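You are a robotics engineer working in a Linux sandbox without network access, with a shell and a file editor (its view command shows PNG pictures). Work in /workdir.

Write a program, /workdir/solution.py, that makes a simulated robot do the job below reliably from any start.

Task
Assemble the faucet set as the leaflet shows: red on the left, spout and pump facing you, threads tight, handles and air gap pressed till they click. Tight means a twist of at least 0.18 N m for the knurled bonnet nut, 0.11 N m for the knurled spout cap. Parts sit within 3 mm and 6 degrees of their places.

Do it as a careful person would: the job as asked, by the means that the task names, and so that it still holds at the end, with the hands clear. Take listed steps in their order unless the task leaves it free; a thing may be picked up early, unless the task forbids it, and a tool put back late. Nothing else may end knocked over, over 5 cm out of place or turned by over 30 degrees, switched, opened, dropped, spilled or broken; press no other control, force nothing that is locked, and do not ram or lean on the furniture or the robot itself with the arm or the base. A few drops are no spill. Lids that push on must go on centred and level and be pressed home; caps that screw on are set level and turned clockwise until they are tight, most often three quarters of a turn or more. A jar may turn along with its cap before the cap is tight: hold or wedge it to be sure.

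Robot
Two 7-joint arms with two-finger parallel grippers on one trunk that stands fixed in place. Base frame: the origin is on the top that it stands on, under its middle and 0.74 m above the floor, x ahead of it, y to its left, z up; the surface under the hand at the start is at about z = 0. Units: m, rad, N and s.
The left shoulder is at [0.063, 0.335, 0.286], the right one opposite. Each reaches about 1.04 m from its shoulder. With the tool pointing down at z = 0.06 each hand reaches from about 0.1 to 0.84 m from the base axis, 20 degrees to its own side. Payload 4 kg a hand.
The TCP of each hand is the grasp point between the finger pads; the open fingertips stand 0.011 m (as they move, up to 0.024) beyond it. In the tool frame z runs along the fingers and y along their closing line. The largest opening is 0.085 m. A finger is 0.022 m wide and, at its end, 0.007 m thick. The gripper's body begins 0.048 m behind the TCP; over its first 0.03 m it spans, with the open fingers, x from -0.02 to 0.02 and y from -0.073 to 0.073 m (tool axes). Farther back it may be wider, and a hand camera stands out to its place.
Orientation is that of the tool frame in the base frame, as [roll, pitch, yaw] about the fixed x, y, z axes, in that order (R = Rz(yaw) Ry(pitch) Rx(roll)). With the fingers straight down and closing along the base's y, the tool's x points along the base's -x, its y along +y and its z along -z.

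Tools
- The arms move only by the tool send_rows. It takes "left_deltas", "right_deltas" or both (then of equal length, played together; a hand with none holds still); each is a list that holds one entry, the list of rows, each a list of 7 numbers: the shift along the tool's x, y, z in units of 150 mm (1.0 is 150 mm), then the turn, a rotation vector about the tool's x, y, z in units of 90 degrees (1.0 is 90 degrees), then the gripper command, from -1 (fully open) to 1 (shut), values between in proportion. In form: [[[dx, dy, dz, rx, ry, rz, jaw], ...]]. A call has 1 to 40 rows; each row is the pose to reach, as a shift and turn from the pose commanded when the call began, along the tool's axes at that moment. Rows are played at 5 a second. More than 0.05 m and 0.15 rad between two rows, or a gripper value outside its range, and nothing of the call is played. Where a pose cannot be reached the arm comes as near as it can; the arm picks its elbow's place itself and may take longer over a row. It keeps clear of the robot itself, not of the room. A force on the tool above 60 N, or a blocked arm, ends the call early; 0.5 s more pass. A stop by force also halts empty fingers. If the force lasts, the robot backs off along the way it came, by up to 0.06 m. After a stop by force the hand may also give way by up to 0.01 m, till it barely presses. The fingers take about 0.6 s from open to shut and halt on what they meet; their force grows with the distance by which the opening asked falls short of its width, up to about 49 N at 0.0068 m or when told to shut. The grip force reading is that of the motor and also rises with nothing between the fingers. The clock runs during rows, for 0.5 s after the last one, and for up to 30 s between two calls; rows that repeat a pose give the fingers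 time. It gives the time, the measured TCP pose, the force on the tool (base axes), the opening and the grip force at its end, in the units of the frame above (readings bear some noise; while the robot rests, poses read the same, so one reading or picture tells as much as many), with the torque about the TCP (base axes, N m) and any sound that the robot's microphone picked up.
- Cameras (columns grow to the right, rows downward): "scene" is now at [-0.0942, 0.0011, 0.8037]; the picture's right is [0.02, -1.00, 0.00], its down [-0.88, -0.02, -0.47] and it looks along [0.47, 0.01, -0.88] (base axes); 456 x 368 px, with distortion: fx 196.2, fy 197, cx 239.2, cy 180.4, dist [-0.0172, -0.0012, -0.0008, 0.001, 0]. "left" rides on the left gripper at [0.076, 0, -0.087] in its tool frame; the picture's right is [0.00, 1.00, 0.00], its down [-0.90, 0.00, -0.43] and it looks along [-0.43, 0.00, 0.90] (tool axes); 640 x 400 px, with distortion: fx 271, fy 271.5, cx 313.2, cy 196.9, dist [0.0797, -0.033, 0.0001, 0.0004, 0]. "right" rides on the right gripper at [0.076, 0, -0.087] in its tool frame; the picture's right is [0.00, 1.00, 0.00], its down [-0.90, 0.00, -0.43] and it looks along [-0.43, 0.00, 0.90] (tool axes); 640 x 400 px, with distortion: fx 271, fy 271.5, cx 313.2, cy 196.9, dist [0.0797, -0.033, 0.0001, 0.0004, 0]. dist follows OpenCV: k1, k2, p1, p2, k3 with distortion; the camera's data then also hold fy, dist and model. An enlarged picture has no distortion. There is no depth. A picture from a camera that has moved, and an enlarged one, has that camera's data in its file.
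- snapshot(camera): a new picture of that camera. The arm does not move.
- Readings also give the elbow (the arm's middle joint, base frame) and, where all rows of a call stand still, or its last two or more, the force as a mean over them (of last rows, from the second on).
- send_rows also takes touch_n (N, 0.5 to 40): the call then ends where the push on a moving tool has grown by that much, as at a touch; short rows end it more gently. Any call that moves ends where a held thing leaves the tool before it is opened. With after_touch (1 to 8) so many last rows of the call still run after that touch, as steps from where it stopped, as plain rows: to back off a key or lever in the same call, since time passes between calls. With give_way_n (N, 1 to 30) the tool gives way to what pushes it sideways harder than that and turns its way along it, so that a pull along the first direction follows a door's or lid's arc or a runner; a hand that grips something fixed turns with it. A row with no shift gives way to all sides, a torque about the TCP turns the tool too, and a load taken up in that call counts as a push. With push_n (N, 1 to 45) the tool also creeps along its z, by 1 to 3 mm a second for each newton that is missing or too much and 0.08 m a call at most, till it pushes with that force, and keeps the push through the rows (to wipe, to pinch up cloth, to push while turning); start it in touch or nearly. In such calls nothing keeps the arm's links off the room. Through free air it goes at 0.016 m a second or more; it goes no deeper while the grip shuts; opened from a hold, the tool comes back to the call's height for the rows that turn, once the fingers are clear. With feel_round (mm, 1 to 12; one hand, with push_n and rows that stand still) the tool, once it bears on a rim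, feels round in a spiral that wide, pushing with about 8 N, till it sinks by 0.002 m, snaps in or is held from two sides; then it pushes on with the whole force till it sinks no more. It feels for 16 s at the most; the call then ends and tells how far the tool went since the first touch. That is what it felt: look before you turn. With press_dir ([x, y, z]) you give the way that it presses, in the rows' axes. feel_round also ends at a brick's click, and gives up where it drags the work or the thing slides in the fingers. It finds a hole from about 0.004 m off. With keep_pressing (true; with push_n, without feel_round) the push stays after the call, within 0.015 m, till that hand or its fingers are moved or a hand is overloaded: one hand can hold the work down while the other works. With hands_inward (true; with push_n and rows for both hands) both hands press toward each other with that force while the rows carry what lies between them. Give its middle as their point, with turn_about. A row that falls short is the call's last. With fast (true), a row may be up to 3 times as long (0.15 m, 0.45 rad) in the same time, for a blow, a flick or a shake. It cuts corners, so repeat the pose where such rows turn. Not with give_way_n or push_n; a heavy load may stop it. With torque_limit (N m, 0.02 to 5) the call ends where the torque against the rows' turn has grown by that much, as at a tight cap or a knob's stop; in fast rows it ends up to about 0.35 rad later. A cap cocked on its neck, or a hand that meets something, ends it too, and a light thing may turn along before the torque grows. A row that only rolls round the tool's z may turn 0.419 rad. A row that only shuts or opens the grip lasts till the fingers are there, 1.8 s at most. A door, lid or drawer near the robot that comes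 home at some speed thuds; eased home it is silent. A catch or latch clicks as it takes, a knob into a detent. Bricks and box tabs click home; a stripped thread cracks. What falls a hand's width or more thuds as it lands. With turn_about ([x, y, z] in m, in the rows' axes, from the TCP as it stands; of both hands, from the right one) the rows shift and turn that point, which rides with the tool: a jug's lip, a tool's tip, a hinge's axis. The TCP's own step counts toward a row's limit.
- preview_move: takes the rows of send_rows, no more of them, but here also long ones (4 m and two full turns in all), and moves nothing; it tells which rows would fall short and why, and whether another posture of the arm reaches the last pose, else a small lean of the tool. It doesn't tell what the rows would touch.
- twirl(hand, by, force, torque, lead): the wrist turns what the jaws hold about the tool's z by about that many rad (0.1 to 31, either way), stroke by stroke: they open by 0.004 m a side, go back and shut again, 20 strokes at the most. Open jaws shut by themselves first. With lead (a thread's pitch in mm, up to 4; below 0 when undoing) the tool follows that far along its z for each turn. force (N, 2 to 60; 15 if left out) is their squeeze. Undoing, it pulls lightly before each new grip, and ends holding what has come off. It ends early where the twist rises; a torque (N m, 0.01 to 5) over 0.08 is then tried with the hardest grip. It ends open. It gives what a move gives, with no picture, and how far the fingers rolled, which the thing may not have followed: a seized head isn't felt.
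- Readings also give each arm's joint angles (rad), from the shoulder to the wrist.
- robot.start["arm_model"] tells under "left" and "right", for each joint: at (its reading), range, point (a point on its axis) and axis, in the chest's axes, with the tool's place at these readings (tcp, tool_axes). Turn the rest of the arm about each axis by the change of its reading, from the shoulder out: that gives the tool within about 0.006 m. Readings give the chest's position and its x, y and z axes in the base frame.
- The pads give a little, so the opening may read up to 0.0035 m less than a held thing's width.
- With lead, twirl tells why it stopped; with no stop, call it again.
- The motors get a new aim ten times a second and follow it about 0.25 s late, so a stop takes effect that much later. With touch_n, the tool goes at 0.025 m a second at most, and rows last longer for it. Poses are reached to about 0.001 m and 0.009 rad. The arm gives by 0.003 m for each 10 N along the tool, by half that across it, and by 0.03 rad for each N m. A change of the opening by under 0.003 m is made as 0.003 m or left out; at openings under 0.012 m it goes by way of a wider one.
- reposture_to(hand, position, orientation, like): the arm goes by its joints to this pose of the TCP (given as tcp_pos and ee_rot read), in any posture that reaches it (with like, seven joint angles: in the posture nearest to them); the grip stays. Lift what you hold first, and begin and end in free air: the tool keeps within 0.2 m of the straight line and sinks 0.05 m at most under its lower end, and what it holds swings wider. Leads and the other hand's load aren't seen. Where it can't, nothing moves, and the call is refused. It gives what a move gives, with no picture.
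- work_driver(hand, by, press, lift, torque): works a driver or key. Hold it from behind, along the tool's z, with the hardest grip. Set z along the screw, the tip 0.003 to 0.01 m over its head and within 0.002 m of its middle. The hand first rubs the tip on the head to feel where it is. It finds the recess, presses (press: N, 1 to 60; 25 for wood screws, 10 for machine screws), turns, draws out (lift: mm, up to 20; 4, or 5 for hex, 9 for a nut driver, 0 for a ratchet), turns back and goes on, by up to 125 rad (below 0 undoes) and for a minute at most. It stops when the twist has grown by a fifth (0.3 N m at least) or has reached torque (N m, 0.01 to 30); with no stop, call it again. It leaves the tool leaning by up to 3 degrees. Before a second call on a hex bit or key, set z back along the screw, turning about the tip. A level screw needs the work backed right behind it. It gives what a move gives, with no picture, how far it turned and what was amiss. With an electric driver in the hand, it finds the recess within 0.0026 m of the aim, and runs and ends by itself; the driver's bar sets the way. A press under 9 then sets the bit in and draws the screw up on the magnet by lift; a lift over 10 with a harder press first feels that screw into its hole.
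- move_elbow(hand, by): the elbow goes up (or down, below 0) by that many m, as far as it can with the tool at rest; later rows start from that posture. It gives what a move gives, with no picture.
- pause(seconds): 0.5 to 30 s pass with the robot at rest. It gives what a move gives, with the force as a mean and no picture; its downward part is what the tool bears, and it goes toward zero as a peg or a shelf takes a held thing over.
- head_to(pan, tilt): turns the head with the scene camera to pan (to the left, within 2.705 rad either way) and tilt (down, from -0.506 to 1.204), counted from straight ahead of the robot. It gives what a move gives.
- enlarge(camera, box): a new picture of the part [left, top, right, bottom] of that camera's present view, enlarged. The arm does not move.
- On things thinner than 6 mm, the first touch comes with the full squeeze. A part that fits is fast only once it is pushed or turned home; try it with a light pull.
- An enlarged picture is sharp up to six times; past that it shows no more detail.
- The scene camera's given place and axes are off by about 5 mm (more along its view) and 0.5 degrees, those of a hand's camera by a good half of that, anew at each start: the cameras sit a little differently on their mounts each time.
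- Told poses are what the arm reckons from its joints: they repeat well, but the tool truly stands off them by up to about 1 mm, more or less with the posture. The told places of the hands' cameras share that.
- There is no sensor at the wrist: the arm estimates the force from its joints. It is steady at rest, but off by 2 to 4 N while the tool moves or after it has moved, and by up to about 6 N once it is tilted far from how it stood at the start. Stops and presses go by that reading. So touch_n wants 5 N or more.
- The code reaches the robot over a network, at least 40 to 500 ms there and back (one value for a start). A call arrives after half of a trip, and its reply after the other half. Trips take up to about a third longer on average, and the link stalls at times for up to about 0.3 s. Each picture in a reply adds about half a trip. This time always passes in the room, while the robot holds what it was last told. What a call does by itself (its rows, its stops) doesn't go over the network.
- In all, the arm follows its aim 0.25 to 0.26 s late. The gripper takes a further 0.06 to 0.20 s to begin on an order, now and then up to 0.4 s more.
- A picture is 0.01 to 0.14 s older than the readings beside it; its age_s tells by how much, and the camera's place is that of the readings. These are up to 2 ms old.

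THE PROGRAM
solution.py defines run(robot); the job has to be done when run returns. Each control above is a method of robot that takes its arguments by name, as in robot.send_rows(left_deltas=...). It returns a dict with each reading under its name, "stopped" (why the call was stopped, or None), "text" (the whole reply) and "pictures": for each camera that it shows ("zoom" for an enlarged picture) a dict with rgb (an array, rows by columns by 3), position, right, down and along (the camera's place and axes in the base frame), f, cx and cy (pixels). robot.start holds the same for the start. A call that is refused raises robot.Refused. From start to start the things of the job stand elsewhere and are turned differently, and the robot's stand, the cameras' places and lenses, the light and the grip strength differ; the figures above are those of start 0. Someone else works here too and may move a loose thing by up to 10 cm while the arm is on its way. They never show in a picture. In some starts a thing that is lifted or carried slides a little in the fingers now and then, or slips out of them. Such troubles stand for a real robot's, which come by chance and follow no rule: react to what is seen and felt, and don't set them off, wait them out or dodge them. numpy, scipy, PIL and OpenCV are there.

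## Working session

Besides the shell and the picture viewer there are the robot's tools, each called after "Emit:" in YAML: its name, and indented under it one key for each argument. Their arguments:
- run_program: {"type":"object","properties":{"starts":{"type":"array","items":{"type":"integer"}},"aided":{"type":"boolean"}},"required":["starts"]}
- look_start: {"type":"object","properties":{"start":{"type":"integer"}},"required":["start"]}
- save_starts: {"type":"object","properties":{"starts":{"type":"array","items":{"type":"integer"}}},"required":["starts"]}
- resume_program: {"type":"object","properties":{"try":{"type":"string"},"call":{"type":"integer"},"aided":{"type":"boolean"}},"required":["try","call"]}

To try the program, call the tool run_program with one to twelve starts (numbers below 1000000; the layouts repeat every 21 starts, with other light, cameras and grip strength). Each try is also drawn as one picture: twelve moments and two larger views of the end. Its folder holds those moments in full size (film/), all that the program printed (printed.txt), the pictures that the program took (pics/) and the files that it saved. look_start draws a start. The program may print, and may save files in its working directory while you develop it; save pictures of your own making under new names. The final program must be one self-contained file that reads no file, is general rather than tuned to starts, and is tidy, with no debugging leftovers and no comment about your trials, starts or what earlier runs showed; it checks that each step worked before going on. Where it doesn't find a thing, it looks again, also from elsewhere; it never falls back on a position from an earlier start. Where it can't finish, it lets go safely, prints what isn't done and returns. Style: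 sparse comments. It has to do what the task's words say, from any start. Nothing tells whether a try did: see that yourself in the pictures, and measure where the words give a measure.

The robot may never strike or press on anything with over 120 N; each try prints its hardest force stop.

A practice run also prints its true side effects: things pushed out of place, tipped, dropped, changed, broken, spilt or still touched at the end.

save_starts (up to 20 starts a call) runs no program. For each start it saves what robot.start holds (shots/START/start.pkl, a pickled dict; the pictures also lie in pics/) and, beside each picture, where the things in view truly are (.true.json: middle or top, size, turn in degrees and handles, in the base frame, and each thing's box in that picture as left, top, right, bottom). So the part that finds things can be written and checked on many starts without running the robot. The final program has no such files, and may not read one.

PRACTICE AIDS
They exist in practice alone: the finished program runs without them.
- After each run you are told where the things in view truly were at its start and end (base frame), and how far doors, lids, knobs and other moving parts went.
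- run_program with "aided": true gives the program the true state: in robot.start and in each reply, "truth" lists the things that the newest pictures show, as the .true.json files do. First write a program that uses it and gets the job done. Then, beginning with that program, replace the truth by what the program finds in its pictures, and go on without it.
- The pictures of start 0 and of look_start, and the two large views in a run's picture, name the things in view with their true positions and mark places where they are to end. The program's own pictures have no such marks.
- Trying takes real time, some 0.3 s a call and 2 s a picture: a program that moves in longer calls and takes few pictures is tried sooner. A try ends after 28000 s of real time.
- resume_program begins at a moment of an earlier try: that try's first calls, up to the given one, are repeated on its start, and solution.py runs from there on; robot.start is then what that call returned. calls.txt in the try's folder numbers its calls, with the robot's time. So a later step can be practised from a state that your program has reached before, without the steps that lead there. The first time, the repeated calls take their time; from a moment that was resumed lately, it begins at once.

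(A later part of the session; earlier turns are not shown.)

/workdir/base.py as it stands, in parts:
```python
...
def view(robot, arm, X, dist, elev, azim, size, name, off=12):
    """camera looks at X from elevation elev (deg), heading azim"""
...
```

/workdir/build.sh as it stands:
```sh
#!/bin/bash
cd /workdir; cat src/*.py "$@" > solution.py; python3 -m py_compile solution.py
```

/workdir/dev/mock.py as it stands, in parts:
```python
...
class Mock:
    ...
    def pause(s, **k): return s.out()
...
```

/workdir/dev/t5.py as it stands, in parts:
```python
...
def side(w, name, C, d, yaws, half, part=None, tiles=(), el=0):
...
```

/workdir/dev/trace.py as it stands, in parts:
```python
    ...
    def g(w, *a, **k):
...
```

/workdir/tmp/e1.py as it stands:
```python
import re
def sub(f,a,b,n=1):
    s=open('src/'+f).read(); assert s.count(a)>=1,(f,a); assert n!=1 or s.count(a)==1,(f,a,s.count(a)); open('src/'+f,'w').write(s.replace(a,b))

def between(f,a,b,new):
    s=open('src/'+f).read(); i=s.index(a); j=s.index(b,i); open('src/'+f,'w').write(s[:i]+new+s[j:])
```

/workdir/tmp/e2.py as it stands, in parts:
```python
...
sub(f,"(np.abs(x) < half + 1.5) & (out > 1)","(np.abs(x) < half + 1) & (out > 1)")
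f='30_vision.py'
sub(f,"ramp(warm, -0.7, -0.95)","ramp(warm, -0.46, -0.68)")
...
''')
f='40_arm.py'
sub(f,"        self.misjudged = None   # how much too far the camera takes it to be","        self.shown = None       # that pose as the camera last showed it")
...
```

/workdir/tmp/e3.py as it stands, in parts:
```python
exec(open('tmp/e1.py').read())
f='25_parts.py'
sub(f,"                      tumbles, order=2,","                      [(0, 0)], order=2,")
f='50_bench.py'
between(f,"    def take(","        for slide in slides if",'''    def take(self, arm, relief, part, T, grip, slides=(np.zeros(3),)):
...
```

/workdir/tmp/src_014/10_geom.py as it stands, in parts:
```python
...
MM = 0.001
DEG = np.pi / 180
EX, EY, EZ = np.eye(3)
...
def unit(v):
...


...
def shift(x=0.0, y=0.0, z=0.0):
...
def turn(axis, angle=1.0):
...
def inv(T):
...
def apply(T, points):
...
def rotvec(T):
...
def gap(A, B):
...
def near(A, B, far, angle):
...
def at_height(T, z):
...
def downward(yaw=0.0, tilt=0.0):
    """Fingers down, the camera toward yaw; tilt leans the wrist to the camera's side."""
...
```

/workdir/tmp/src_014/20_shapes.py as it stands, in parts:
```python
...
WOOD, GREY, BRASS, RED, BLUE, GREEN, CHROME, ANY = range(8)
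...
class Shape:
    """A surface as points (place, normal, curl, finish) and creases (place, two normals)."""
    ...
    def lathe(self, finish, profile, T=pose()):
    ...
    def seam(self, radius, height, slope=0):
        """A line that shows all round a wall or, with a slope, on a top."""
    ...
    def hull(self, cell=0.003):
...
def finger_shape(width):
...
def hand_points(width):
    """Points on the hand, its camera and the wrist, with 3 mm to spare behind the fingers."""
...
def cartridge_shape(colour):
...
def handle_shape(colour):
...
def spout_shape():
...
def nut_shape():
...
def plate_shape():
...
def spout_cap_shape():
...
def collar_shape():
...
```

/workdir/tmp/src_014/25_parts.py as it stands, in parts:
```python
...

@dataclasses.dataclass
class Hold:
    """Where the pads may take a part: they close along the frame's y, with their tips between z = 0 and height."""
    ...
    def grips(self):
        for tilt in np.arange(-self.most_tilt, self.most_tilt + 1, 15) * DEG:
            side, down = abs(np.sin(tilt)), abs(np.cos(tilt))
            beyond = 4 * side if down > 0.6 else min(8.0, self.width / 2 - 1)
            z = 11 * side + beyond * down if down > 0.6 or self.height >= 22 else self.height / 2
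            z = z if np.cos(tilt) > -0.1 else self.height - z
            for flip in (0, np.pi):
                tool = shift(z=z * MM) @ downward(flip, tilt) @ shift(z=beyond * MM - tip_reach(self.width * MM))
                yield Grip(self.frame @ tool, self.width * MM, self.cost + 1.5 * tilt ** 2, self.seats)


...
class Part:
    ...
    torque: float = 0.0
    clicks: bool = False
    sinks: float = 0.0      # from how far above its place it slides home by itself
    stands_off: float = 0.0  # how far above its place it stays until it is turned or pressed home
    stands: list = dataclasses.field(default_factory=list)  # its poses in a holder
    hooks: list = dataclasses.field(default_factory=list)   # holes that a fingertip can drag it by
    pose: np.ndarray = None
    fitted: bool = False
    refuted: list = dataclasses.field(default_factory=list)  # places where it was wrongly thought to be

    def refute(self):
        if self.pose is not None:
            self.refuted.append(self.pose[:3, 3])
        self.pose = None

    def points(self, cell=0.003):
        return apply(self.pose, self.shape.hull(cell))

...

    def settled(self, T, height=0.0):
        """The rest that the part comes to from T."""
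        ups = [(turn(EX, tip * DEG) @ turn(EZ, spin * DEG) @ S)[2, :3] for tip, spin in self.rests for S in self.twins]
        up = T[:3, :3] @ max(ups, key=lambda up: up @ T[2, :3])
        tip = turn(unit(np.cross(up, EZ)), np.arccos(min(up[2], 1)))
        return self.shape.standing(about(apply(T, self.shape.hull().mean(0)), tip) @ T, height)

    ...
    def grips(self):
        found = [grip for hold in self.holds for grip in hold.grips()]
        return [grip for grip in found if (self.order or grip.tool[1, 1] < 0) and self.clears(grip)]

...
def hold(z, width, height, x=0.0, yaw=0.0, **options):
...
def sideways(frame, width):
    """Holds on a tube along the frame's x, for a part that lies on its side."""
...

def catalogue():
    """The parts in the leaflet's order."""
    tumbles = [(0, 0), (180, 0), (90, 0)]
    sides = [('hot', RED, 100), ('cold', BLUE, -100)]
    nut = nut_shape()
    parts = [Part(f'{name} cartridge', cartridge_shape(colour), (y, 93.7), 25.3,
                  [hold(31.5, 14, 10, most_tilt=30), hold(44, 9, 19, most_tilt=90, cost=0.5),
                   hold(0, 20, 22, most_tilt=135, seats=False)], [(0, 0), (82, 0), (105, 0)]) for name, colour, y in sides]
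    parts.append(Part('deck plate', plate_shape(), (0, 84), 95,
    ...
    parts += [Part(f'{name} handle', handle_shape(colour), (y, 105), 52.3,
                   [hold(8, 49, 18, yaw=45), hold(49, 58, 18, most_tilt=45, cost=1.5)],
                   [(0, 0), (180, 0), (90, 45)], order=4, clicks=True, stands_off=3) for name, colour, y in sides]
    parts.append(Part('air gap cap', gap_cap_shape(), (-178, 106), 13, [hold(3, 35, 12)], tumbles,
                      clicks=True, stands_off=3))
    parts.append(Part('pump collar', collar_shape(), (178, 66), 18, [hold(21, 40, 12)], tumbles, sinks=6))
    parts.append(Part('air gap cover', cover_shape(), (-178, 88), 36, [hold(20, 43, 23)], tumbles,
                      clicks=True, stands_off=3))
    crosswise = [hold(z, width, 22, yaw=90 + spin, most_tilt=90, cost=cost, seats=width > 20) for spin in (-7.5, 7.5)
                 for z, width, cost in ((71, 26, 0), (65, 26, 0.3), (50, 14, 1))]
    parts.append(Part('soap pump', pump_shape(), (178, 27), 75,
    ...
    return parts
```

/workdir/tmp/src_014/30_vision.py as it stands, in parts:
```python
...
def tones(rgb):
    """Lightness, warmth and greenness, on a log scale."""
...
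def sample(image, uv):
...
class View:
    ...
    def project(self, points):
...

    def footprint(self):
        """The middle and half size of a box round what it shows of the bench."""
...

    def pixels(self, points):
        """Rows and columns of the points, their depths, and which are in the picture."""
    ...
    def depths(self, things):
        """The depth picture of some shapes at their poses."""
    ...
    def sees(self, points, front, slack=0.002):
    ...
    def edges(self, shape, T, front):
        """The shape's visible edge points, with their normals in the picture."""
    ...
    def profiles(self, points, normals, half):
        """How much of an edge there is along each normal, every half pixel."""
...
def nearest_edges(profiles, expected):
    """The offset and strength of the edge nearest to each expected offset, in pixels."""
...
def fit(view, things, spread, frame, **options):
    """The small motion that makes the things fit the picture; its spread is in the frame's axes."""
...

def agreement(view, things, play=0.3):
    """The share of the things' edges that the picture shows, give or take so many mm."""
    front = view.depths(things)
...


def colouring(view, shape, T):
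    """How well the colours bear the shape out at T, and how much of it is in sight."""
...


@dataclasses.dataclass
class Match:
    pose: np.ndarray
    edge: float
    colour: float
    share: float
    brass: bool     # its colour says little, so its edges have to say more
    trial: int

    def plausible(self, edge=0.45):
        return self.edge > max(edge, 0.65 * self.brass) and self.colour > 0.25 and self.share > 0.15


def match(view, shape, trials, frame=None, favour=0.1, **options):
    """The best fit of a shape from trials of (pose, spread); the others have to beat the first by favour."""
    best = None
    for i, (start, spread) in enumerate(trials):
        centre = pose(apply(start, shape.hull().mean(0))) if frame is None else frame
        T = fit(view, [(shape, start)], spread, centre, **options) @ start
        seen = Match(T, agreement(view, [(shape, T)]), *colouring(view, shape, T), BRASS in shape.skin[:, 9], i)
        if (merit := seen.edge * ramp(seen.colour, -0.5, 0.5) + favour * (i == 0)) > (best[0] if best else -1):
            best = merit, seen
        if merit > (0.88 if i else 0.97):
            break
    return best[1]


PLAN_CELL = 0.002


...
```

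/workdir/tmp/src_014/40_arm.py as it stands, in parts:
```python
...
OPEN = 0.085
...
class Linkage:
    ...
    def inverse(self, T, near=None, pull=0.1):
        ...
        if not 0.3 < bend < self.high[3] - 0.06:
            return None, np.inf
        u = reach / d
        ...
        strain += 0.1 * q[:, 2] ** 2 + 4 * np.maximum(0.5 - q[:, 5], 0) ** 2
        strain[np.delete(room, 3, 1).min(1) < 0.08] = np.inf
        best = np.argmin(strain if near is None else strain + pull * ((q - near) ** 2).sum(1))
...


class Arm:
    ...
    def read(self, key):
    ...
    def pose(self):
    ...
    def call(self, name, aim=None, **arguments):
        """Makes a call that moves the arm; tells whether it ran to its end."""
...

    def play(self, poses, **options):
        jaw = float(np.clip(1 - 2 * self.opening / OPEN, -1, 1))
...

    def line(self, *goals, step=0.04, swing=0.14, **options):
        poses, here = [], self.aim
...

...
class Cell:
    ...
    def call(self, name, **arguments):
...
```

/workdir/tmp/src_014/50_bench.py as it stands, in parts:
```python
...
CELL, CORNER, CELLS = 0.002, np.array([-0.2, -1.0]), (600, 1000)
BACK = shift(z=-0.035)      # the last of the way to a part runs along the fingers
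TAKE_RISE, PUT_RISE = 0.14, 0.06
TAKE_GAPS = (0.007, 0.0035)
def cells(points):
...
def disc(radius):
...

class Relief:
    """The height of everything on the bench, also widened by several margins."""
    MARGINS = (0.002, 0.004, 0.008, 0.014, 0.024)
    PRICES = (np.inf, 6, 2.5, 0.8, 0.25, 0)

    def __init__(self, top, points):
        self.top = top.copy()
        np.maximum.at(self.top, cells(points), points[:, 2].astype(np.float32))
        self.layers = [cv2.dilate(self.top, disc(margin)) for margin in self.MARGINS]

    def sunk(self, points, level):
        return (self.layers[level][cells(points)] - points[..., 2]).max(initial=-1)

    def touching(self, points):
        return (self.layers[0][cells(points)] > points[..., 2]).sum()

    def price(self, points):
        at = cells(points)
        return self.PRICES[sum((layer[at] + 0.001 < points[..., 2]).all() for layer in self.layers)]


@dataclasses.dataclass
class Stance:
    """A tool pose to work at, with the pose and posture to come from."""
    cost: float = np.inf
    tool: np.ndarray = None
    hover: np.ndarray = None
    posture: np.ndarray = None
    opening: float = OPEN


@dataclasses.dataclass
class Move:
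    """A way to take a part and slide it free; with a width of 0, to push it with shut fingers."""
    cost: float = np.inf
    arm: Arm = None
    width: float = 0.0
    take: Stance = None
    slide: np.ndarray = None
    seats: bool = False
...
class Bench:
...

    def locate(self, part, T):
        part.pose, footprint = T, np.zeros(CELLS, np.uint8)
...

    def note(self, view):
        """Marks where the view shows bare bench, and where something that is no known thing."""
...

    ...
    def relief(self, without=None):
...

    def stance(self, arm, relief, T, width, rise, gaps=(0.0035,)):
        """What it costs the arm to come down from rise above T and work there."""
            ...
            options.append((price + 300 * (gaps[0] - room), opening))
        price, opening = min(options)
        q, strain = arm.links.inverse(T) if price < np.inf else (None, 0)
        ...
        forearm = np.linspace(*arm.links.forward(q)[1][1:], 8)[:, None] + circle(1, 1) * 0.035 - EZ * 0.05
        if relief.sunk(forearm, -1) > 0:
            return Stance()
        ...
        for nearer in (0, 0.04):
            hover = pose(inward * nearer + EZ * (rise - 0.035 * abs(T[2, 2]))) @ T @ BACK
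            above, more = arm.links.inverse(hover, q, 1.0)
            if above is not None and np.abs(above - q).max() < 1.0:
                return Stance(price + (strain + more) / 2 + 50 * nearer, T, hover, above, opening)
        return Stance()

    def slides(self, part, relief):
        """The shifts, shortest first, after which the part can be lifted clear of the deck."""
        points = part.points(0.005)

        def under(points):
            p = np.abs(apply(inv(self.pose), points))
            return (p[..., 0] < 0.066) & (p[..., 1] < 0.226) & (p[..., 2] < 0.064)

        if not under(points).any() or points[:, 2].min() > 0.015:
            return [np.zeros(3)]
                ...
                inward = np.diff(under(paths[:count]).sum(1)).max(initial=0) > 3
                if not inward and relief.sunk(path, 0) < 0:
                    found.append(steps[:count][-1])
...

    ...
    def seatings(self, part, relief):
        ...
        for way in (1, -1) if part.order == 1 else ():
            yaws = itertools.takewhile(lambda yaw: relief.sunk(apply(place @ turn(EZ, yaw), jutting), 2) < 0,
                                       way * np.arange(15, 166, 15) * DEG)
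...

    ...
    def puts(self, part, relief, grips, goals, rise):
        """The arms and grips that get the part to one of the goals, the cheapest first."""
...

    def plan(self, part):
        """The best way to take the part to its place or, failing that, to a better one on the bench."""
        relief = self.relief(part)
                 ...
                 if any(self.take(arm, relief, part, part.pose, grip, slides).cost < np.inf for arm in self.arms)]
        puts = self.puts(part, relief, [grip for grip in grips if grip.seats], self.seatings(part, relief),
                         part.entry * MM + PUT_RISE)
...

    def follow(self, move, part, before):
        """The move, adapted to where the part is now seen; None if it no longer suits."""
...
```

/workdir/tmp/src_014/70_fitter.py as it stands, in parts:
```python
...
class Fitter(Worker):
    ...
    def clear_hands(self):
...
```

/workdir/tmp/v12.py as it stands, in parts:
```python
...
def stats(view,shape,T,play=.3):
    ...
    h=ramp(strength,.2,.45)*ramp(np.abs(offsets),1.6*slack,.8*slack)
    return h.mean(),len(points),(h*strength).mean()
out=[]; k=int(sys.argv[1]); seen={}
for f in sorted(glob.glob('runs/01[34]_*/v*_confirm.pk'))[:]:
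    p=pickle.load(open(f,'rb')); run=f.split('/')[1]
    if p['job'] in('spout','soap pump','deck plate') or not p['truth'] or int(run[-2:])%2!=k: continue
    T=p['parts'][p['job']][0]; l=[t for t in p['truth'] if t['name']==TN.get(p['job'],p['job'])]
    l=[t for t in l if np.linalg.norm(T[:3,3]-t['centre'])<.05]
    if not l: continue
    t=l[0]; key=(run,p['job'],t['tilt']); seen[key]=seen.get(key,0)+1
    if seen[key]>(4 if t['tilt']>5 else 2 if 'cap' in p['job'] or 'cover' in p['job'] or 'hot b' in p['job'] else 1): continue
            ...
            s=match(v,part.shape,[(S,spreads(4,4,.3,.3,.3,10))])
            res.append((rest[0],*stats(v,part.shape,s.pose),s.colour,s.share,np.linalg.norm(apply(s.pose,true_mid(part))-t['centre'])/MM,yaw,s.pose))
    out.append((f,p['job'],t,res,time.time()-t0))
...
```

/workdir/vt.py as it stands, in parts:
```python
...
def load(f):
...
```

```bash
cd /workdir; cat > tmp/e4.py <<'EOF'
exec(open('tmp/e1.py').read())
between('20_shapes.py','def nut_shape','def plate_shape','''def nut_shape():
    return Shape().lathe(BRASS, [(16.8, 0), (20.25, 0), (20.25, 17.3), (19.8, 18), (7.5, 18), (7.5, 14), (8.5, 13),
                                 (15.8, 13), (15.8, 1), (16.8, 0)]).seam(20.25, 13.5)


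''')
between('20_shapes.py','def spout_cap_shape','def collar_shape','''def spout_cap_shape():
    return Shape().lathe(CHROME, [(0, 10), (5, 10), (5, 1.3), (6.3, 0), (18.3, 0), (18.3, 10.7), (17.3, 16), (16.7, 17),
                                  (11.7, 21.6), (0, 24)]).seam(18.3, 10.7)


def gap_cap_shape():
    return Shape().lathe(GREEN, [(0, 13), (14.4, 13), (14.4, 1), (15.4, 0), (17.4, 0), (17.4, 15.8), (15.5, 17.8),
                                 (0, 17.8)]).seam(17.4, 13)


def cover_shape():
    return Shape().lathe(CHROME, [(0, 40), (18.5, 40), (18.5, 1), (19.5, 0), (21.5, 0), (21.5, 43), (18.6, 46), (0, 46)]
                         ).seam(21.5, 39.7)


''')
EOF
python3 tmp/e4.py
python3 - <<'EOF'
s=open('/workdir/tmp/v12.py').read()
s=s.replace("    return h.mean(),len(points),(h*strength).mean()","    return h.mean(),len(points),(h*strength).mean()\ndef rough(view,shape,T):\n    sk=shape.skin; m=(np.abs(sk[:,5])>.99); m&=cKDTree(shape.creases[:,:3]).query(sk[:,:3])[0]>.002\n    P=apply(T,sk[m,:3]); N=sk[m,3:6]@T[:3,:3].T; front=view.depths([(shape,T)])\n    ok=((N*unit(view.eye[:3,3]-P)).sum(1)>.3)&view.sees(P,front)&view.sees(P,view.front)\n    if ok.sum()<10: return (0,0,0,0)\n    at,z,_=view.pixels(P[ok]); t=view.tones[at]; d=np.linalg.norm((t-np.median(t,0))*[1,1,2],axis=1)\n    g=np.hypot(*np.gradient(view.tones[...,0]))[at]*view.f/z*MM\n    return ok.sum(),np.percentile(d,80),g.mean(),(d>.15).mean()")
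s=s.replace("yaw,s.pose))","yaw,s.pose,rough(v,part.shape,s.pose)))")
open('/workdir/tmp/v12.py','w').write(s)
EOF
cat tmp/v12s.py; (OMP_NUM_THREADS=1 python3 tmp/v12.py 0 & OMP_NUM_THREADS=1 python3 tmp/v12.py 1; wait)
```

```text
import pickle,numpy as np,collections
D=pickle.load(open('tmp/d0.pk','rb'))+pickle.load(open('tmp/d1.pk','rb'))
cl=lambda t: 0 if t<30 else 2 if t>150 else 1
ramp=lambda x,a,b: np.clip((x-a)/(b-a),0,1)
m=lambda r:(r[3]-.2)*r[2]**.5*ramp(r[4],-.5,.5)
S=collections.defaultdict(list)
for f,job,t,res,_ in D:
    b=max([r for r in res if cl(r[0])==cl(t['tilt'])],key=m)
    if b[6]>7 or cl(t['tilt'])==1 or 'cartr' in job or 'handle' in job: continue
    o=max([r for r in res if cl(r[0])==2-cl(t['tilt'])],key=m)
    S[job.replace('hot ','').replace('cold ',''),t['tilt']].append((m(b),m(o),m(b)-m(o),b[10],o[10]))
np.set_printoptions(precision=2,suppress=True,linewidth=200)
for k in sorted(S): a=np.array(S[k]); print(k,len(a),'min',a.min(0),'med',np.median(a,0),'max',a.max(0))
169 0.9888467450113692
214 1.0632071573043538
```

```bash
cd /workdir; cat > tmp/v12s.py <<'EOF'
import pickle,numpy as np,collections
D=pickle.load(open('tmp/d0.pk','rb'))+pickle.load(open('tmp/d1.pk','rb'))
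cl=lambda t: 0 if t<30 else 2 if t>150 else 1
ramp=lambda x,a,b: np.clip((x-a)/(b-a),0,1)
m=lambda r:(r[3]-.2)*r[2]**.5*ramp(r[4],-.5,.5)
S=collections.defaultdict(list)
for f,job,t,res,_ in D:
    b=max([r for r in res if cl(r[0])==cl(t['tilt'])],key=m)
    if b[6]>7 or 'cartr' in job or 'handle' in job: continue
    o=max([r for r in res if cl(r[0])!=cl(t['tilt'])],key=m)
    S[job.replace('hot ','').replace('cold ',''),cl(t['tilt'])].append((m(b),m(o),m(b)-m(o),b[9][3],o[9][3],b[9][2],o[9][2]))
np.set_printoptions(precision=2,suppress=True,linewidth=200)
for k in sorted(S):
    a=np.array(S[k]); print(k,len(a),'min',a.min(0),'med',np.median(a,0),'max',a.max(0))
    for r in a[a[:,2]<.5][:5]: print('      ',r)
EOF
python3 tmp/v12s.py
```

```text
('air gap cap', 0) 24 min [6.95 3.18 1.8  0.   0.   0.02 0.02] med [7.87 4.82 3.01 0.   0.   0.04 0.05] max [8.64 5.95 4.89 0.59 0.63 0.07 0.09]
('air gap cap', 1) 4 min [8.07 1.7  5.96 0.   0.41 0.   0.11] med [8.2  1.93 6.21 0.   0.69 0.   0.12] max [8.24 2.27 6.48 0.   0.83 0.08 0.15]
('air gap cap', 2) 9 min [8.07 6.67 1.4  0.1  0.24 0.06 0.09] med [9.8  7.46 2.31 0.22 0.62 0.09 0.13] max [10.04  8.    2.68  0.48  0.99  0.15  0.23]
('air gap cover', 0) 22 min [7.47 1.74 4.84 0.   0.   0.01 0.  ] med [8.7  3.02 5.63 0.   0.   0.02 0.02] max [9.92 4.6  6.35 0.68 0.61 0.07 0.05]
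('air gap cover', 1) 8 min [ 3.55 -0.26  3.81  0.    0.    0.    0.  ] med [7.18 1.26 6.09 0.   0.41 0.03 0.07] max [9.43 2.58 7.87 0.24 0.85 0.05 0.09]
('air gap cover', 2) 8 min [ 6.45  4.48 -0.47  0.    0.27  0.    0.05] med [7.68 5.98 2.   0.32 0.48 0.06 0.07] max [9.41 7.98 3.32 0.57 0.69 0.09 0.19]
       [ 6.54  7.01 -0.47  0.25  0.4   0.06  0.05]
('bonnet nut', 0) 64 min [6.64 1.06 2.63 0.   0.   0.01 0.01] med [7.81 2.27 5.83 0.01 0.32 0.02 0.17] max [9.86 4.41 6.89 0.74 1.   0.08 0.89]
('bonnet nut', 1) 19 min [3.54 0.73 0.43 0.   0.   0.   0.  ] med [7.16 2.56 5.12 0.   0.82 0.   0.18] max [9.12 4.23 7.38 0.18 0.98 0.07 0.24]
       [4.2  3.77 0.43 0.   0.98 0.   0.2 ]
('bonnet nut', 2) 14 min [8.25 3.69 1.52 0.   0.71 0.   0.16] med [9.47 5.82 3.6  0.46 0.91 0.07 0.24] max [10.96  6.74  6.22  0.8   0.96  0.13  0.51]
('pump collar', 0) 11 min [8.1  1.07 6.75 0.   0.   0.01 0.  ] med [10.19  1.79  8.47  0.01  0.62  0.02  0.13] max [11.08  2.3   9.24  0.45  0.83  0.03  0.21]
('pump collar', 1) 8 min [5.36 0.02 5.21 0.   0.68 0.   0.08] med [6.67 0.25 6.32 0.   0.81 0.   0.1 ] max [8.18 0.93 8.09 0.8  0.87 0.04 0.16]
('pump collar', 2) 2 min [7.95 1.62 6.32 0.19 0.34 0.03 0.1 ] med [8.51 2.18 6.32 0.19 0.37 0.03 0.1 ] max [9.06 2.74 6.33 0.19 0.41 0.04 0.1 ]
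('spout cap', 0) 35 min [1.18 0.81 0.02 0.   0.   0.   0.  ] med [3.68 1.52 2.08 0.   0.63 0.   0.08] max [4.72 2.29 3.32 0.   0.79 0.   0.11]
       [1.18 1.16 0.02 0.   0.   0.   0.  ]
('spout cap', 1) 9 min [3.98 0.72 2.78 0.   0.   0.   0.  ] med [5.25 1.67 3.14 0.   0.   0.   0.  ] max [5.67 2.5  4.95 0.   0.86 0.   0.18]
('spout cap', 2) 7 min [3.69 1.44 0.22 0.   0.   0.01 0.  ] med [4.33 3.49 1.31 0.06 0.   0.02 0.  ] max [5.5  3.73 2.51 0.76 0.   0.06 0.  ]
       [3.82 3.6  0.22 0.   0.   0.01 0.  ]
```

```bash
cd /workdir; cat > dev/t7.py <<'EOF'
def run(robot):
    w = Fitter(robot); w.clear_hands(); a = w.arms[0]
    def pv(poses):
        steps = [inv(a.aim) @ T for T in poses]
        rows = [[*map(float, D[:3, 3] / 0.15), *map(float, rotvec(D) / (np.pi / 2)), -1.0] for D in steps]
        t = w.cell.reading['time_s']
        try: r = robot.preview_move(left_deltas=[rows]); print({k: v for k, v in r.items()})
        except robot.Refused as e: print('REFUSED', e)
    pv([shift(0.4, 0.3, 0.3) @ downward(0.6)])
    pv([shift(0.4, 0.3, 0.3) @ downward(0.6), shift(0.05, -0.05, 0.3) @ downward(0.6), shift(0.4, 0.3, 0.3) @ downward(0.6)])
    pv([shift(0.2, 0.62, 0.42) @ downward(y) for y in np.arange(1, 7, 1.0)])
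    pv([shift(0.4, 0.3, 0.3) @ downward(0.6), shift(1.3, 0.3, 0.3) @ downward(0.6)])
    print(robot.pause(seconds=0.5)['time_s'], w.cell.reading['time_s'])
EOF
./build.sh dev/t7.py; grep -h -i "out of reach\|short\|refus" runs/01[34]_*/log.txt | sed 's/^ *> [0-9]* //' | cut -c1-300 | sed 's/[0-9.]\+/N/g' | sort | uniq -c | sort -rn | head -20
```

```text
     24 send_rows acallN play left hand out of reach, approached as far as the arm can: row N (row N: joint N at its end (N is at the shoulder); short by N m and N rad)
     19 send_rows acallN play left hand out of reach, approached as far as the arm can: row N (row N: the arm would meet the robot's body; short by N m and N rad)
     12 send_rows acallN play right hand out of reach, approached as far as the arm can: row N (row N: joint N at its end (N is at the shoulder); short by N m and N rad)
      8 send_rows acallN play right hand out of reach, approached as far as the arm can: row N (row N: the arm would meet the robot's body; short by N m and N rad)
      8 send_rows acallN play right hand out of reach, approached as far as the arm can: row N (row N: the arm would meet the other arm; short by N m and N rad)
      6 send_rows acallN play left hand out of reach, approached as far as the arm can: row N (row N: the arm would meet the other arm; short by N m and N rad)
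      5 send_rows play line left hand out of reach, approached as far as the arm can: row N (row N: the arm would meet the other arm; short by N m and N rad)
      1 send_rows play line left hand out of reach, approached as far as the arm can: row N (row N: joint N at its end (N is at the shoulder); short by N m and N rad)
      1 send_rows acallN play right hand out of reach, approached as far as the arm can: row N (row N: joint N, N at its end (N is at the shoulder); short by N m and N rad)
```

Emit:
run_program:
  starts: [0]

```text
start 0: the program ran to its end; ended at 29 s after 11 calls; force stops 0; side effects: none; picture: runs/015_start0/film.png
truly, at the start (base frame, m): hot cartridge middle [0.541, 0.514, 0.032], turned 137.0 degrees; cold cartridge middle [0.184, -0.298, 0.032], turned -27.0 degrees; deck plate middle [0.13, -0.099, 0.01], turned -82.0 degrees; swivel spout middle [0.436, -0.335, 0.056], turned -90.0 degrees; soap pump collar middle [0.145, 0.205, 0.018], turned -131.0 degrees; soap pump middle [0.494, 0.234, 0.009], turned -170.0 degrees; knurled bonnet nut middle [0.257, 0.38, 0.009], turned -17.0 degrees; hot faucet handle middle [0.461, 0.232, 0.034], turned 53.0 degrees; knurled bonnet nut middle [0.477, -0.119, 0.009], turned -177.0 degrees; cold faucet handle middle [0.602, -0.223, 0.034], turned -175.0 degrees; knurled spout cap middle [0.629, -0.384, 0.012], turned 103.0 degrees; air gap cap middle [0.209, 0.309, 0.009], turned -9.0 degrees; air gap cover middle [0.336, -0.498, 0.023], turned 6.0 degrees
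truly, at the end (base frame, m): hot cartridge middle [0.541, 0.514, 0.032], turned 137.0 degrees; cold cartridge middle [0.184, -0.298, 0.032], turned -27.0 degrees; deck plate middle [0.13, -0.099, 0.01], turned -82.0 degrees; swivel spout middle [0.436, -0.335, 0.056], turned -90.0 degrees; soap pump collar middle [0.145, 0.205, 0.018], turned -131.0 degrees; soap pump middle [0.494, 0.234, 0.009], turned -170.0 degrees; knurled bonnet nut middle [0.257, 0.38, 0.009], turned -17.0 degrees; hot faucet handle middle [0.461, 0.232, 0.034], turned 53.0 degrees; knurled bonnet nut middle [0.477, -0.119, 0.009], turned -177.0 degrees; cold faucet handle middle [0.602, -0.223, 0.034], turned -175.0 degrees; knurled spout cap middle [0.629, -0.384, 0.012], turned 103.0 degrees; air gap cap middle [0.209, 0.309, 0.009], turned -9.0 degrees; air gap cover middle [0.336, -0.498, 0.023], turned 6.0 degrees
{'stopped': None, 'text': 'every row is in reach', 'every row is in reach': '', 'pictures': {}}
{'stopped': None, 'text': 'every row is in reach', 'every row is in reach': '', 'pictures': {}}
{'stopped': None, 'text': 'every row is in reach', 'every row is in reach': '', 'pictures': {}}
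{'stopped': None, 'text': 'left hand would fall short: row 2 (row 2: joint 4 at its end (1 is at the shoulder); short by 0.581 m and 0.0 rad; no clear posture reaches the last pose from here)', 'left hand would fall short': 'row 2 (row 2: joint 4 at its end (1 is at the shoulder); short by 0.581 m and 0.0 rad; no clear posture reaches the last pose from here)', 'pictures': {}}
28.8 26.7
```

```bash
cd /workdir; cat > tmp/e5.py <<'EOF'
exec(open('tmp/e1.py').read())
# ---- parts
f='25_parts.py'
sub(f,"beyond = 4 * side if down > 0.6 else","beyond = 4 * side if down > 0.4 else")
sub(f,"z = 11 * side + beyond * down if down > 0.6 or","z = 11 * side + beyond * down if down > 0.4 or")
between(f,"    refuted: list","    def points",'''    handled: bool = False   # it may no longer lie as it was put out
    last: np.ndarray = None  # where it was before it went missing
    refuted: list = dataclasses.field(default_factory=list)  # places where it was wrongly thought to be

    def lose(self, refute=False):
        if self.pose is not None:
            self.refuted += [self.pose[:3, 3]] * refute
            self.pose, self.last, self.handled = None, self.middle, True

''')
sub(f,"    def settled(self, T, height=0.0):","    def settled(self, T, height):")
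sub(f,"(self.order or grip.tool[1, 1] < 0)","(self.order or grip.tool[1, 1] < 0.5)")
between(f,"def catalogue","    crosswise",'''def endwise(length):
    """A hold on both ends of a part that lies on its side."""
    return Hold(shift(z=length / 2 * MM) @ turn(EX, np.pi / 2) @ shift(z=-0.004), length, 0, 0, 2, False)


def catalogue():
    """The parts in the leaflet's order."""
    tumbles = [(0, 0), (180, 0), (90, 0)]
    sides = [('hot', RED, 100), ('cold', BLUE, -100)]
    nut = nut_shape()
    parts = [Part(f'{name} cartridge', cartridge_shape(colour), (y, 93.7), 25.3,
                  [hold(31.5, 14, 10, most_tilt=30), hold(45, 9, 19, most_tilt=90, cost=0.5),
                   hold(0, 20, 22, most_tilt=135, seats=False), endwise(63.6)],
                  [(0, 0), (82, 0), (105, 0)]) for name, colour, y in sides]
    parts.append(Part('deck plate', plate_shape(), (0, 84), 95,
                      [hold(3, 56, 17, x, most_tilt=30, cost=c) for x, c in ((42, 0), (62, 0.6))]
                      + [hold(3, 56, 14, x, cost=c, seats=False) for x, c in ((0, 0), (50, 0.5), (100, 2))]
                      + [hold(3, 16, 14, 122, yaw=90, most_tilt=15, cost=5, seats=False)],
                      [(0, 0)], order=2, facing=np.pi / 2, sinks=12, hooks=[(-0.1, 0, 0), (0.1, 0, 0)]))
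    parts += [Part(f'{name} bonnet nut', nut, (y, 111), 46.3, [hold(3, 40.5, 12), endwise(18)], tumbles,
                   torque=0.27, stands_off=4.5) for name, _, y in sides]
    parts.append(Part('spout', spout_shape(), (0, 104), 75,
                      [hold(49, 38, 22, yaw=90, most_tilt=60), hold(29, 18, 20, 55, most_tilt=30, cost=5),
                       *sideways(shift(0.055, 0, 0.0424) @ turn(EY, -0.33), 18)],
                      [(90, -3), (-90, 3), (-16, 90)], usual=0, order=1, facing=np.pi,
                      stands=[shift(z=0.012) @ turn(EY, 3 * DEG)]))
    parts.append(Part('spout cap', spout_cap_shape(), (0, 169), 10, [hold(2, 36.5, 14), endwise(24)], tumbles,
                      torque=0.18, stands_off=5))
    parts += [Part(f'{name} handle', handle_shape(colour), (y, 105), 52.3,
                   [hold(8, 49, 18, yaw=45), hold(49, 58, 18, most_tilt=45, cost=1.5), endwise(67.6),
                    *[hold(2, 49, 24, yaw=yaw, cost=2, seats=False) for yaw in (0, 22, 45, 68)]],
                   [(0, 0), (180, 0), (90, 45)], order=4, clicks=True, stands_off=3) for name, colour, y in sides]
    parts.append(Part('air gap cap', gap_cap_shape(), (-178, 106), 13, [hold(3, 35, 12), endwise(17.8)], tumbles,
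                      clicks=True, stands_off=3))
    parts.append(Part('pump collar', collar_shape(), (178, 66), 18,
                      [hold(21, 40, 12), hold(2, 25, 12, cost=1, seats=False), endwise(36)], tumbles + [(69, 0)], sinks=6))
    parts.append(Part('air gap cover', cover_shape(), (-178, 88), 36, [hold(20, 43, 23), endwise(46)], tumbles,
                      clicks=True, stands_off=3))
''')
# ---- vision
f='30_vision.py'
sub(f,"    def footprint(self):",'''    def keep_new(self, earlier):
        """Takes all that an earlier view from the same place shows alike for bare bench."""
        uv = np.stack(np.meshgrid(*map(np.arange, self.size)), -1)
        rays = np.dstack([(uv - self.centre) / self.f, np.ones(uv.shape[:2])]) @ self.eye[:3, :3].T
        uv = earlier.project(self.eye[:3, 3] + rays * self.eye[2, 3] / np.maximum(-rays[..., 2:], 0.1))[0]
        then = sample(earlier.tones, uv)
        now, around = self.tones - np.median(self.tones - then, axis=(0, 1)), np.ones((5, 5), np.uint8)
        excess = (np.maximum(now - cv2.dilate(then, around), cv2.erode(then, around) - now) * [1, 1, 2]).max(2)
        new = cv2.morphologyEx(ramp(excess, 0.04, 0.09), cv2.MORPH_CLOSE, np.ones((15, 15), np.uint8))
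        self.colours = {k: (colour * new + (k == WOOD) * (1 - new)).astype(np.float32) for k, colour in self.colours.items()}

    def footprint(self):''')
between(f,"def agreement","def colouring",'''def evidence(view, things, play=0.3):
    """Which of the things' edge points the picture shows, give or take so many mm, and how strongly."""
    front = view.depths(things)
    points, normals = map(np.vstack, zip(*[view.edges(shape, T, front) for shape, T in things]))
    if len(points) < 10:
        return np.zeros((2, 1))
    offsets, strength = nearest_edges(view.profiles(points, normals, 8), np.zeros(len(points)))
    slack = 0.8 + play * MM * view.f / view.project(points)[1]
    return ramp(strength, 0.2, 0.45) * ramp(np.abs(offsets), 1.6 * slack, 0.8 * slack), strength


def agreement(view, things, play=0.3):
    return evidence(view, things, play)[0].mean()


''')
between(f,"@dataclasses.dataclass\nclass Match","PLAN_CELL = ",'''class Match:
    """How well the view bears out a shape at a pose; its weight also counts how much of the view that explains."""

    def __init__(self, view, shape, T, trial):
        hits, strength = evidence(view, [(shape, T)])
        self.pose, self.trial, self.edge = T, trial, hits.mean()
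        self.colour, self.share = colouring(view, shape, T)
        self.merit = self.edge * ramp(self.colour, -0.5, 0.5)
        self.weight = (np.mean(hits * strength) - 0.2) * np.sqrt(len(hits)) * ramp(self.colour, -0.5, 0.5)
        self.brass = BRASS in shape.skin[:, 9]

    def plausible(self, edge=0.45):
        """The colour of brass says little, so its edges have to say more."""
        return self.edge > max(edge, 0.65 * self.brass) and self.colour > 0.25 and self.share > 0.08


def match(view, shape, trials, frame=None, favour=0.1, **options):
    """The best fit of a shape from trials of (pose, spread); the others have to beat the first by favour."""
    found = []
    for i, (start, spread) in enumerate(trials):
        centre = pose(apply(start, shape.hull().mean(0))) if frame is None else frame
        found.append(Match(view, shape, fit(view, [(shape, start)], spread, centre, **options) @ start, i))
        if found[-1].merit > (0.88 if i else 0.97 - favour):
            break
    return max(found, key=lambda seen: seen.merit + favour * (seen.trial == 0))


''')
# ---- arms
f='40_arm.py'
sub(f,"        strain[np.delete(room, 3, 1)",'''        forearm = self.shoulder + np.linspace(upper * z, np.tile(reach, (len(z), 1)), 5)
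        for column, clear in (((0, 0), 0.125), (self.shoulder[:2] * [1, -1], 0.17)):
            strain += 300 * np.tile(np.maximum(clear - np.linalg.norm(forearm[..., :2] - column, axis=2).min(0), 0), 2)
        strain[np.delete(room, 3, 1)''')
between(f,"    def play(","    def line(",'''    def rows(self, poses):
        jaw = float(np.clip(1 - 2 * self.opening / OPEN, -1, 1))
        steps = [inv(self.aim) @ T for T in poses]
        return {self.name + '_deltas': [[[*map(float, D[:3, 3] / 0.15), *map(float, rotvec(D) / (np.pi / 2)), jaw]
                                         for D in steps]]}

    def reaches(self, poses):
        poses = poses[::-1][::len(poses) // 40 + 1][::-1]
        return 'every row is in reach' in self.cell.call('preview_move', **self.rows(poses))['text']

    def play(self, poses, **options):
        for i in range(0, len(poses), 40):
            some = poses[i:i + 40]
            if not self.call('send_rows', None if 'push_n' in options else some[-1], **self.rows(some), **options):
                return False
        return True

''')
# ---- bench
f='50_bench.py'
sub(f,"BACK = shift(z=-0.035)      # the last of the way to a part runs along the fingers\n","ROOF = 0.064                # the deck's underside\nLEVELS = (0, 0.084, 0.104)  # the tops of bench, deck and deck plate\n")
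between(f,"class Relief","@dataclasses.dataclass\nclass Stance",'''class Relief:
    """The height of everything on the bench, also widened by several margins."""
    MARGINS = (0, 0.002, 0.004, 0.008, 0.014, 0.024)
    PRICES = (np.inf, 16, 6, 2.5, 0.8, 0.25, 0)

    def __init__(self, ground, points):
        self.ground, self.points = ground, points
        self.layers = self.widened(points)
        self.top = self.layers[0]

    def widened(self, points):
        top = self.ground.copy()
        np.maximum.at(top, cells(points), points[:, 2].astype(np.float32))
        return [cv2.dilate(top, disc(margin)) for margin in self.MARGINS]

    @functools.cached_property
    def floors(self):
        """The layers of what is lower than the deck."""
        return self.widened(self.points[self.points[:, 2] < ROOF - 0.0005])

    def sunk(self, points, margin):
        return (self.layers[self.MARGINS.index(margin)][cells(points)] - points[..., 2]).max(initial=-1)

    def touching(self, points):
        return (self.layers[1][cells(points)] > points[..., 2]).sum()

    def price(self, points, tucked=False):
        """The price of the least margin round the points; tucked ones may be under the deck."""
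        at, z = cells(points), points[..., 2] - 0.001
        for i, margin in enumerate(self.MARGINS):
            clear = self.layers[i][at] < z
            if tucked:
                clear |= (self.floors[i][at] < z) & (z < ROOF - 0.003 - margin)
            if not clear.all():
                return self.PRICES[i]
        return 0


''')
between(f,"    def locate","    def note",'''    def under(self, points):
        """Which of the points are under the deck, or nearly."""
        return (np.abs(apply(inv(self.pose), points)) < (0.066, 0.226, ROOF)).all(-1)

    def levels(self, point):
        """The heights on which a part at this point may lie."""
        x, y = np.abs(apply(inv(self.pose), point)[:2])
        return LEVELS[:1 + (x < 0.063 and y < 0.223) + (x < 0.031 and y < 0.133)]

    def level(self, part):
        return min(self.levels(part.middle), key=lambda level: abs(level - part.points()[:, 2].min()))

    def locate(self, part, T):
        if not part.order:
            x = inv(T)[:3, :3] @ (EX if abs(T[2, 2]) > 0.95 else np.cross(EZ, T[:3, 2]))
            T = T @ turn(EZ, np.arctan2(x[1], x[0]))
        part.pose, footprint = T, np.zeros(CELLS, np.uint8)
        footprint[cells(part.points())] = 1
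        self.cluttered &= cv2.dilate(footprint, disc(0.012)) == 0

    def amid_clutter(self, points):
        """Whether the points lie on an unknown thing that is much bigger than they are."""
        labels, at = ndimage.label(self.cluttered)[0], cells(points)
        counts = np.bincount(labels[at], minlength=2)
        label = counts[1:].argmax() + 1
        return counts[label] > 0.5 * len(points) and (labels == label).sum() > 4 * len(set(zip(*at)))

''')
between(f,"    def stance","        price, opening = min(options)",'''    def entry(self, T, opening):
        """The pose from which the last of the way to T runs along the fingers, and whether it leads under the deck."""
        fingers = finger_shape(opening).hull(0.01)
        if T[2, 3] > ROOF + 0.02 or not self.under(apply(T, fingers)).any():
            return T @ shift(z=-0.035), False
        ways = [T @ shift(z=-depth) for depth in (0.035, 0.055, 0.075, 0.1)]
        return next((way for way in ways if not self.under(apply(way, fingers)).any()), ways[-1]), True

    def stance(self, arm, relief, T, width, rise, gaps=(0.0035,)):
        """What it costs the arm to come down from rise above T and work there."""
        if T[2, 2] > 0.05:
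            return Stance()
        options, (entry, tucked) = [], self.entry(T, min(width + 2 * gaps[0], OPEN) if width else 0)
        for room in gaps:
            hand = hand_points(opening := min(width + 2 * room, OPEN) if width else 0)
            price = relief.price(apply(T, hand), tucked)
            if price < np.inf:
                price = max(price, relief.price(apply((T + entry) / 2, hand), tucked), relief.price(apply(entry, hand)))
            options.append((price + 300 * (gaps[0] - room), opening))
''')
sub(f,"relief.sunk(forearm, -1)","relief.sunk(forearm, 0.024)")
sub(f,"hover = pose(inward * nearer + EZ * (rise - 0.035 * abs(T[2, 2]))) @ T @ BACK","hover = at_height(pose(inward * nearer) @ entry, T[2, 3] + rise)")
sub(f,"return Stance(price + (strain + more) / 2 + 50 * nearer, T, hover, above, opening)","return Stance(price + (strain + more) / 2 + 50 * nearer, T, entry, hover, above, opening)")
sub(f,'''    """A tool pose to work at, with the pose and posture to come from."""
    cost: float = np.inf
    tool: np.ndarray = None
''','''    """A tool pose to work at, with the poses and posture to come from."""
    cost: float = np.inf
    tool: np.ndarray = None
    entry: np.ndarray = None
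''')
sub(f,'''        points = part.points(0.005)

        def under(points):
            p = np.abs(apply(inv(self.pose), points))
            return (p[..., 0] < 0.066) & (p[..., 1] < 0.226) & (p[..., 2] < 0.064)

''','''        points, under = part.points(0.005), self.under
''')
sub(f,"relief.sunk(path, 0) < 0","relief.sunk(path, 0.002) < 0")
sub(f,"jutting), 2) < 0","jutting), 0.008) < 0")
sub(f,'''    def plan(self, part):
        """The best way to take the part to its place or, failing that, to a better one on the bench."""''','''    def plan(self, part, seat=True):
        """The best way to take the part to its place or, failing that, to a better one on the bench."""''')
sub(f,"puts = self.puts(part, relief, [grip for grip in grips if grip.seats], self","puts = self.puts(part, relief, [grip for grip in grips if grip.seats and seat], self")
between(f,"    def follow","        return None",'''    def neighbour(self, part):
        """The loose part that lies nearest to this one, if it is near enough to be in the way."""
        tree = cKDTree(part.points(0.006))
        gaps = {p: tree.query(p.points(0.006))[0].min() for p in self.parts
                if p is not part and p.pose is not None and not p.fitted}
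        return min((p for p in gaps if gaps[p] < 0.07), key=gaps.get, default=None)

    def follow(self, move, part, before):
        """The move, adapted to where the part is now seen; None if it no longer suits."""
        tool = move.take.tool
        T = min((part.pose @ S @ inv(before) @ tool for S in part.twins), key=lambda T: gap(T, tool)[1])
        take = self.stance(move.arm, self.relief(part), T, move.width, TAKE_RISE, TAKE_GAPS)
        if near(T, tool, 0.02, 0.3) and take.cost < move.take.cost + (20 if near(T, tool, 0.003, 0.1) else 4):
            return dataclasses.replace(move, take=take)
''')
EOF
python3 tmp/e5.py; cat tmp/p3.py tmp/p1.py; cat tmp/lg.sh
```

```text
exec(open('dev/off.py').read())
run,n=sys.argv[1],int(sys.argv[2])
f=[f for f in sorted(glob.glob(f'runs/{run}/v*_spot.pk')) if int(f.split('/v')[1][:4])<=int(n)][-1]
p=pic(f); w=world(run,p); part=named(w,p['job']); b=w.bench
relief=b.relief(part); slides=b.slides(part,relief)
print(lean_of(part.pose)/DEG, part.points()[:,2].min())
grips=[g for g in part.grips if any(b.take(a,relief,part,part.pose,g,slides).cost<np.inf for a in b.arms)]
print([(round(g.width/MM),round(np.arccos(-g.tool[2,2])/DEG),g.seats,round(g.cost,1)) for g in grips])
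puts=b.puts(part,relief,[g for g in part.grips if g.seats],b.seatings(part,relief),part.entry*MM+PUT_RISE)
print([(round(c,1),a.name,round(g.width/MM),round(np.arccos(-g.tool[2,2])/DEG),round(g.cost,1),round(b.take(a,relief,part,part.pose,g,slides).cost,1)) for c,a,g in puts])
t=time.time(); m=b.plan(part); print(m.cost,m.seats,m.width,time.time()-t)
L=sorted(b.layings(part,relief),key=lambda o:o[0]); seen=[]
for c,T in L:
    k=(round(c,1),tuple(np.round(T[:3,3]/MM)),tuple(np.round(T[:3,2],1)))
    if k not in seen: seen.append(k)
for k in seen[:12]: print(k[0],np.array(k[1]),np.array(k[2]))
print(part.pose[:3,3]/MM,part.pose[:3,2])
for c,a,g in puts:
    for S in part.twins:
        T=part.pose@S@g.tool
        if round(g.width/MM)==9 and abs(T[2,1])<.15 and T[2,2]<-.7: print(a.name,round(np.arccos(-T[2,2])/DEG),T[:3,0],relief.price(apply(T,hand_points(.016))),a.links.inverse(T)[1])
exec(open('dev/off.py').read()); exec(open('dev/truth.py').read())
import json
class Rb: pass
for s in map(int,sys.argv[1:]):
    r=Rb(); r.start=pickle.load(open(f'shots/{s}/start.pkl','rb')); c=Cell(r); b=Bench(c.arms)
    th=list({(t['name'],tuple(t['centre'])):t for cam in ('scene','left','right') for t in json.load(open(f'shots/{s}/pics/000_{cam}.true.json'))['things']}.values())
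    b.pose=true_parts(b.parts,th)
    out=[];t0=time.time()
    for part in b.parts:
        if part.pose is None: out.append(part.name+" ?"); continue
        for k in range(3):
            t1=time.time(); m=b.plan(part)
            if m.cost==np.inf: out.append(part.name+' NONE'); break
            if m.cost>5 or not m.seats or m.slide.any() or k: out.append('%s %s%.0f w%.0f c%.1f %s slide%s %.0fs'%(part.name,m.arm.name[0],np.arccos(-m.take.tool[2,2])/DEG,m.width/MM,m.cost,'S' if m.seats else 'lay',np.round(m.slide[:2]/MM),time.time()-t1))
            if m.width: break
            part.pose=pose(m.slide-unit(m.slide)*.006)@part.pose
        part.pose=b.place(part)
    print(s,'%.0fs'%(time.time()-t0),' | '.join(out),flush=True)
#!/bin/bash
# lg.sh run from to : compact log lines between call numbers
awk -v a=$2 -v b=$3 '{n=($1==">"||$1=="!!!!!")?$2:$1; if(n~/^[0-9]+$/)c=n+0; if(c>=a&&c<=b)print}' runs/$1/log.txt | sed -E 's/ t[0-9]+ / /; s/send_rows play //; s/; the commanded pose.*//; s/ +/ /g; s/\[ /[/g' | grep -vE "${4:-XXXX}" | cut -c1-${5:-150}
```

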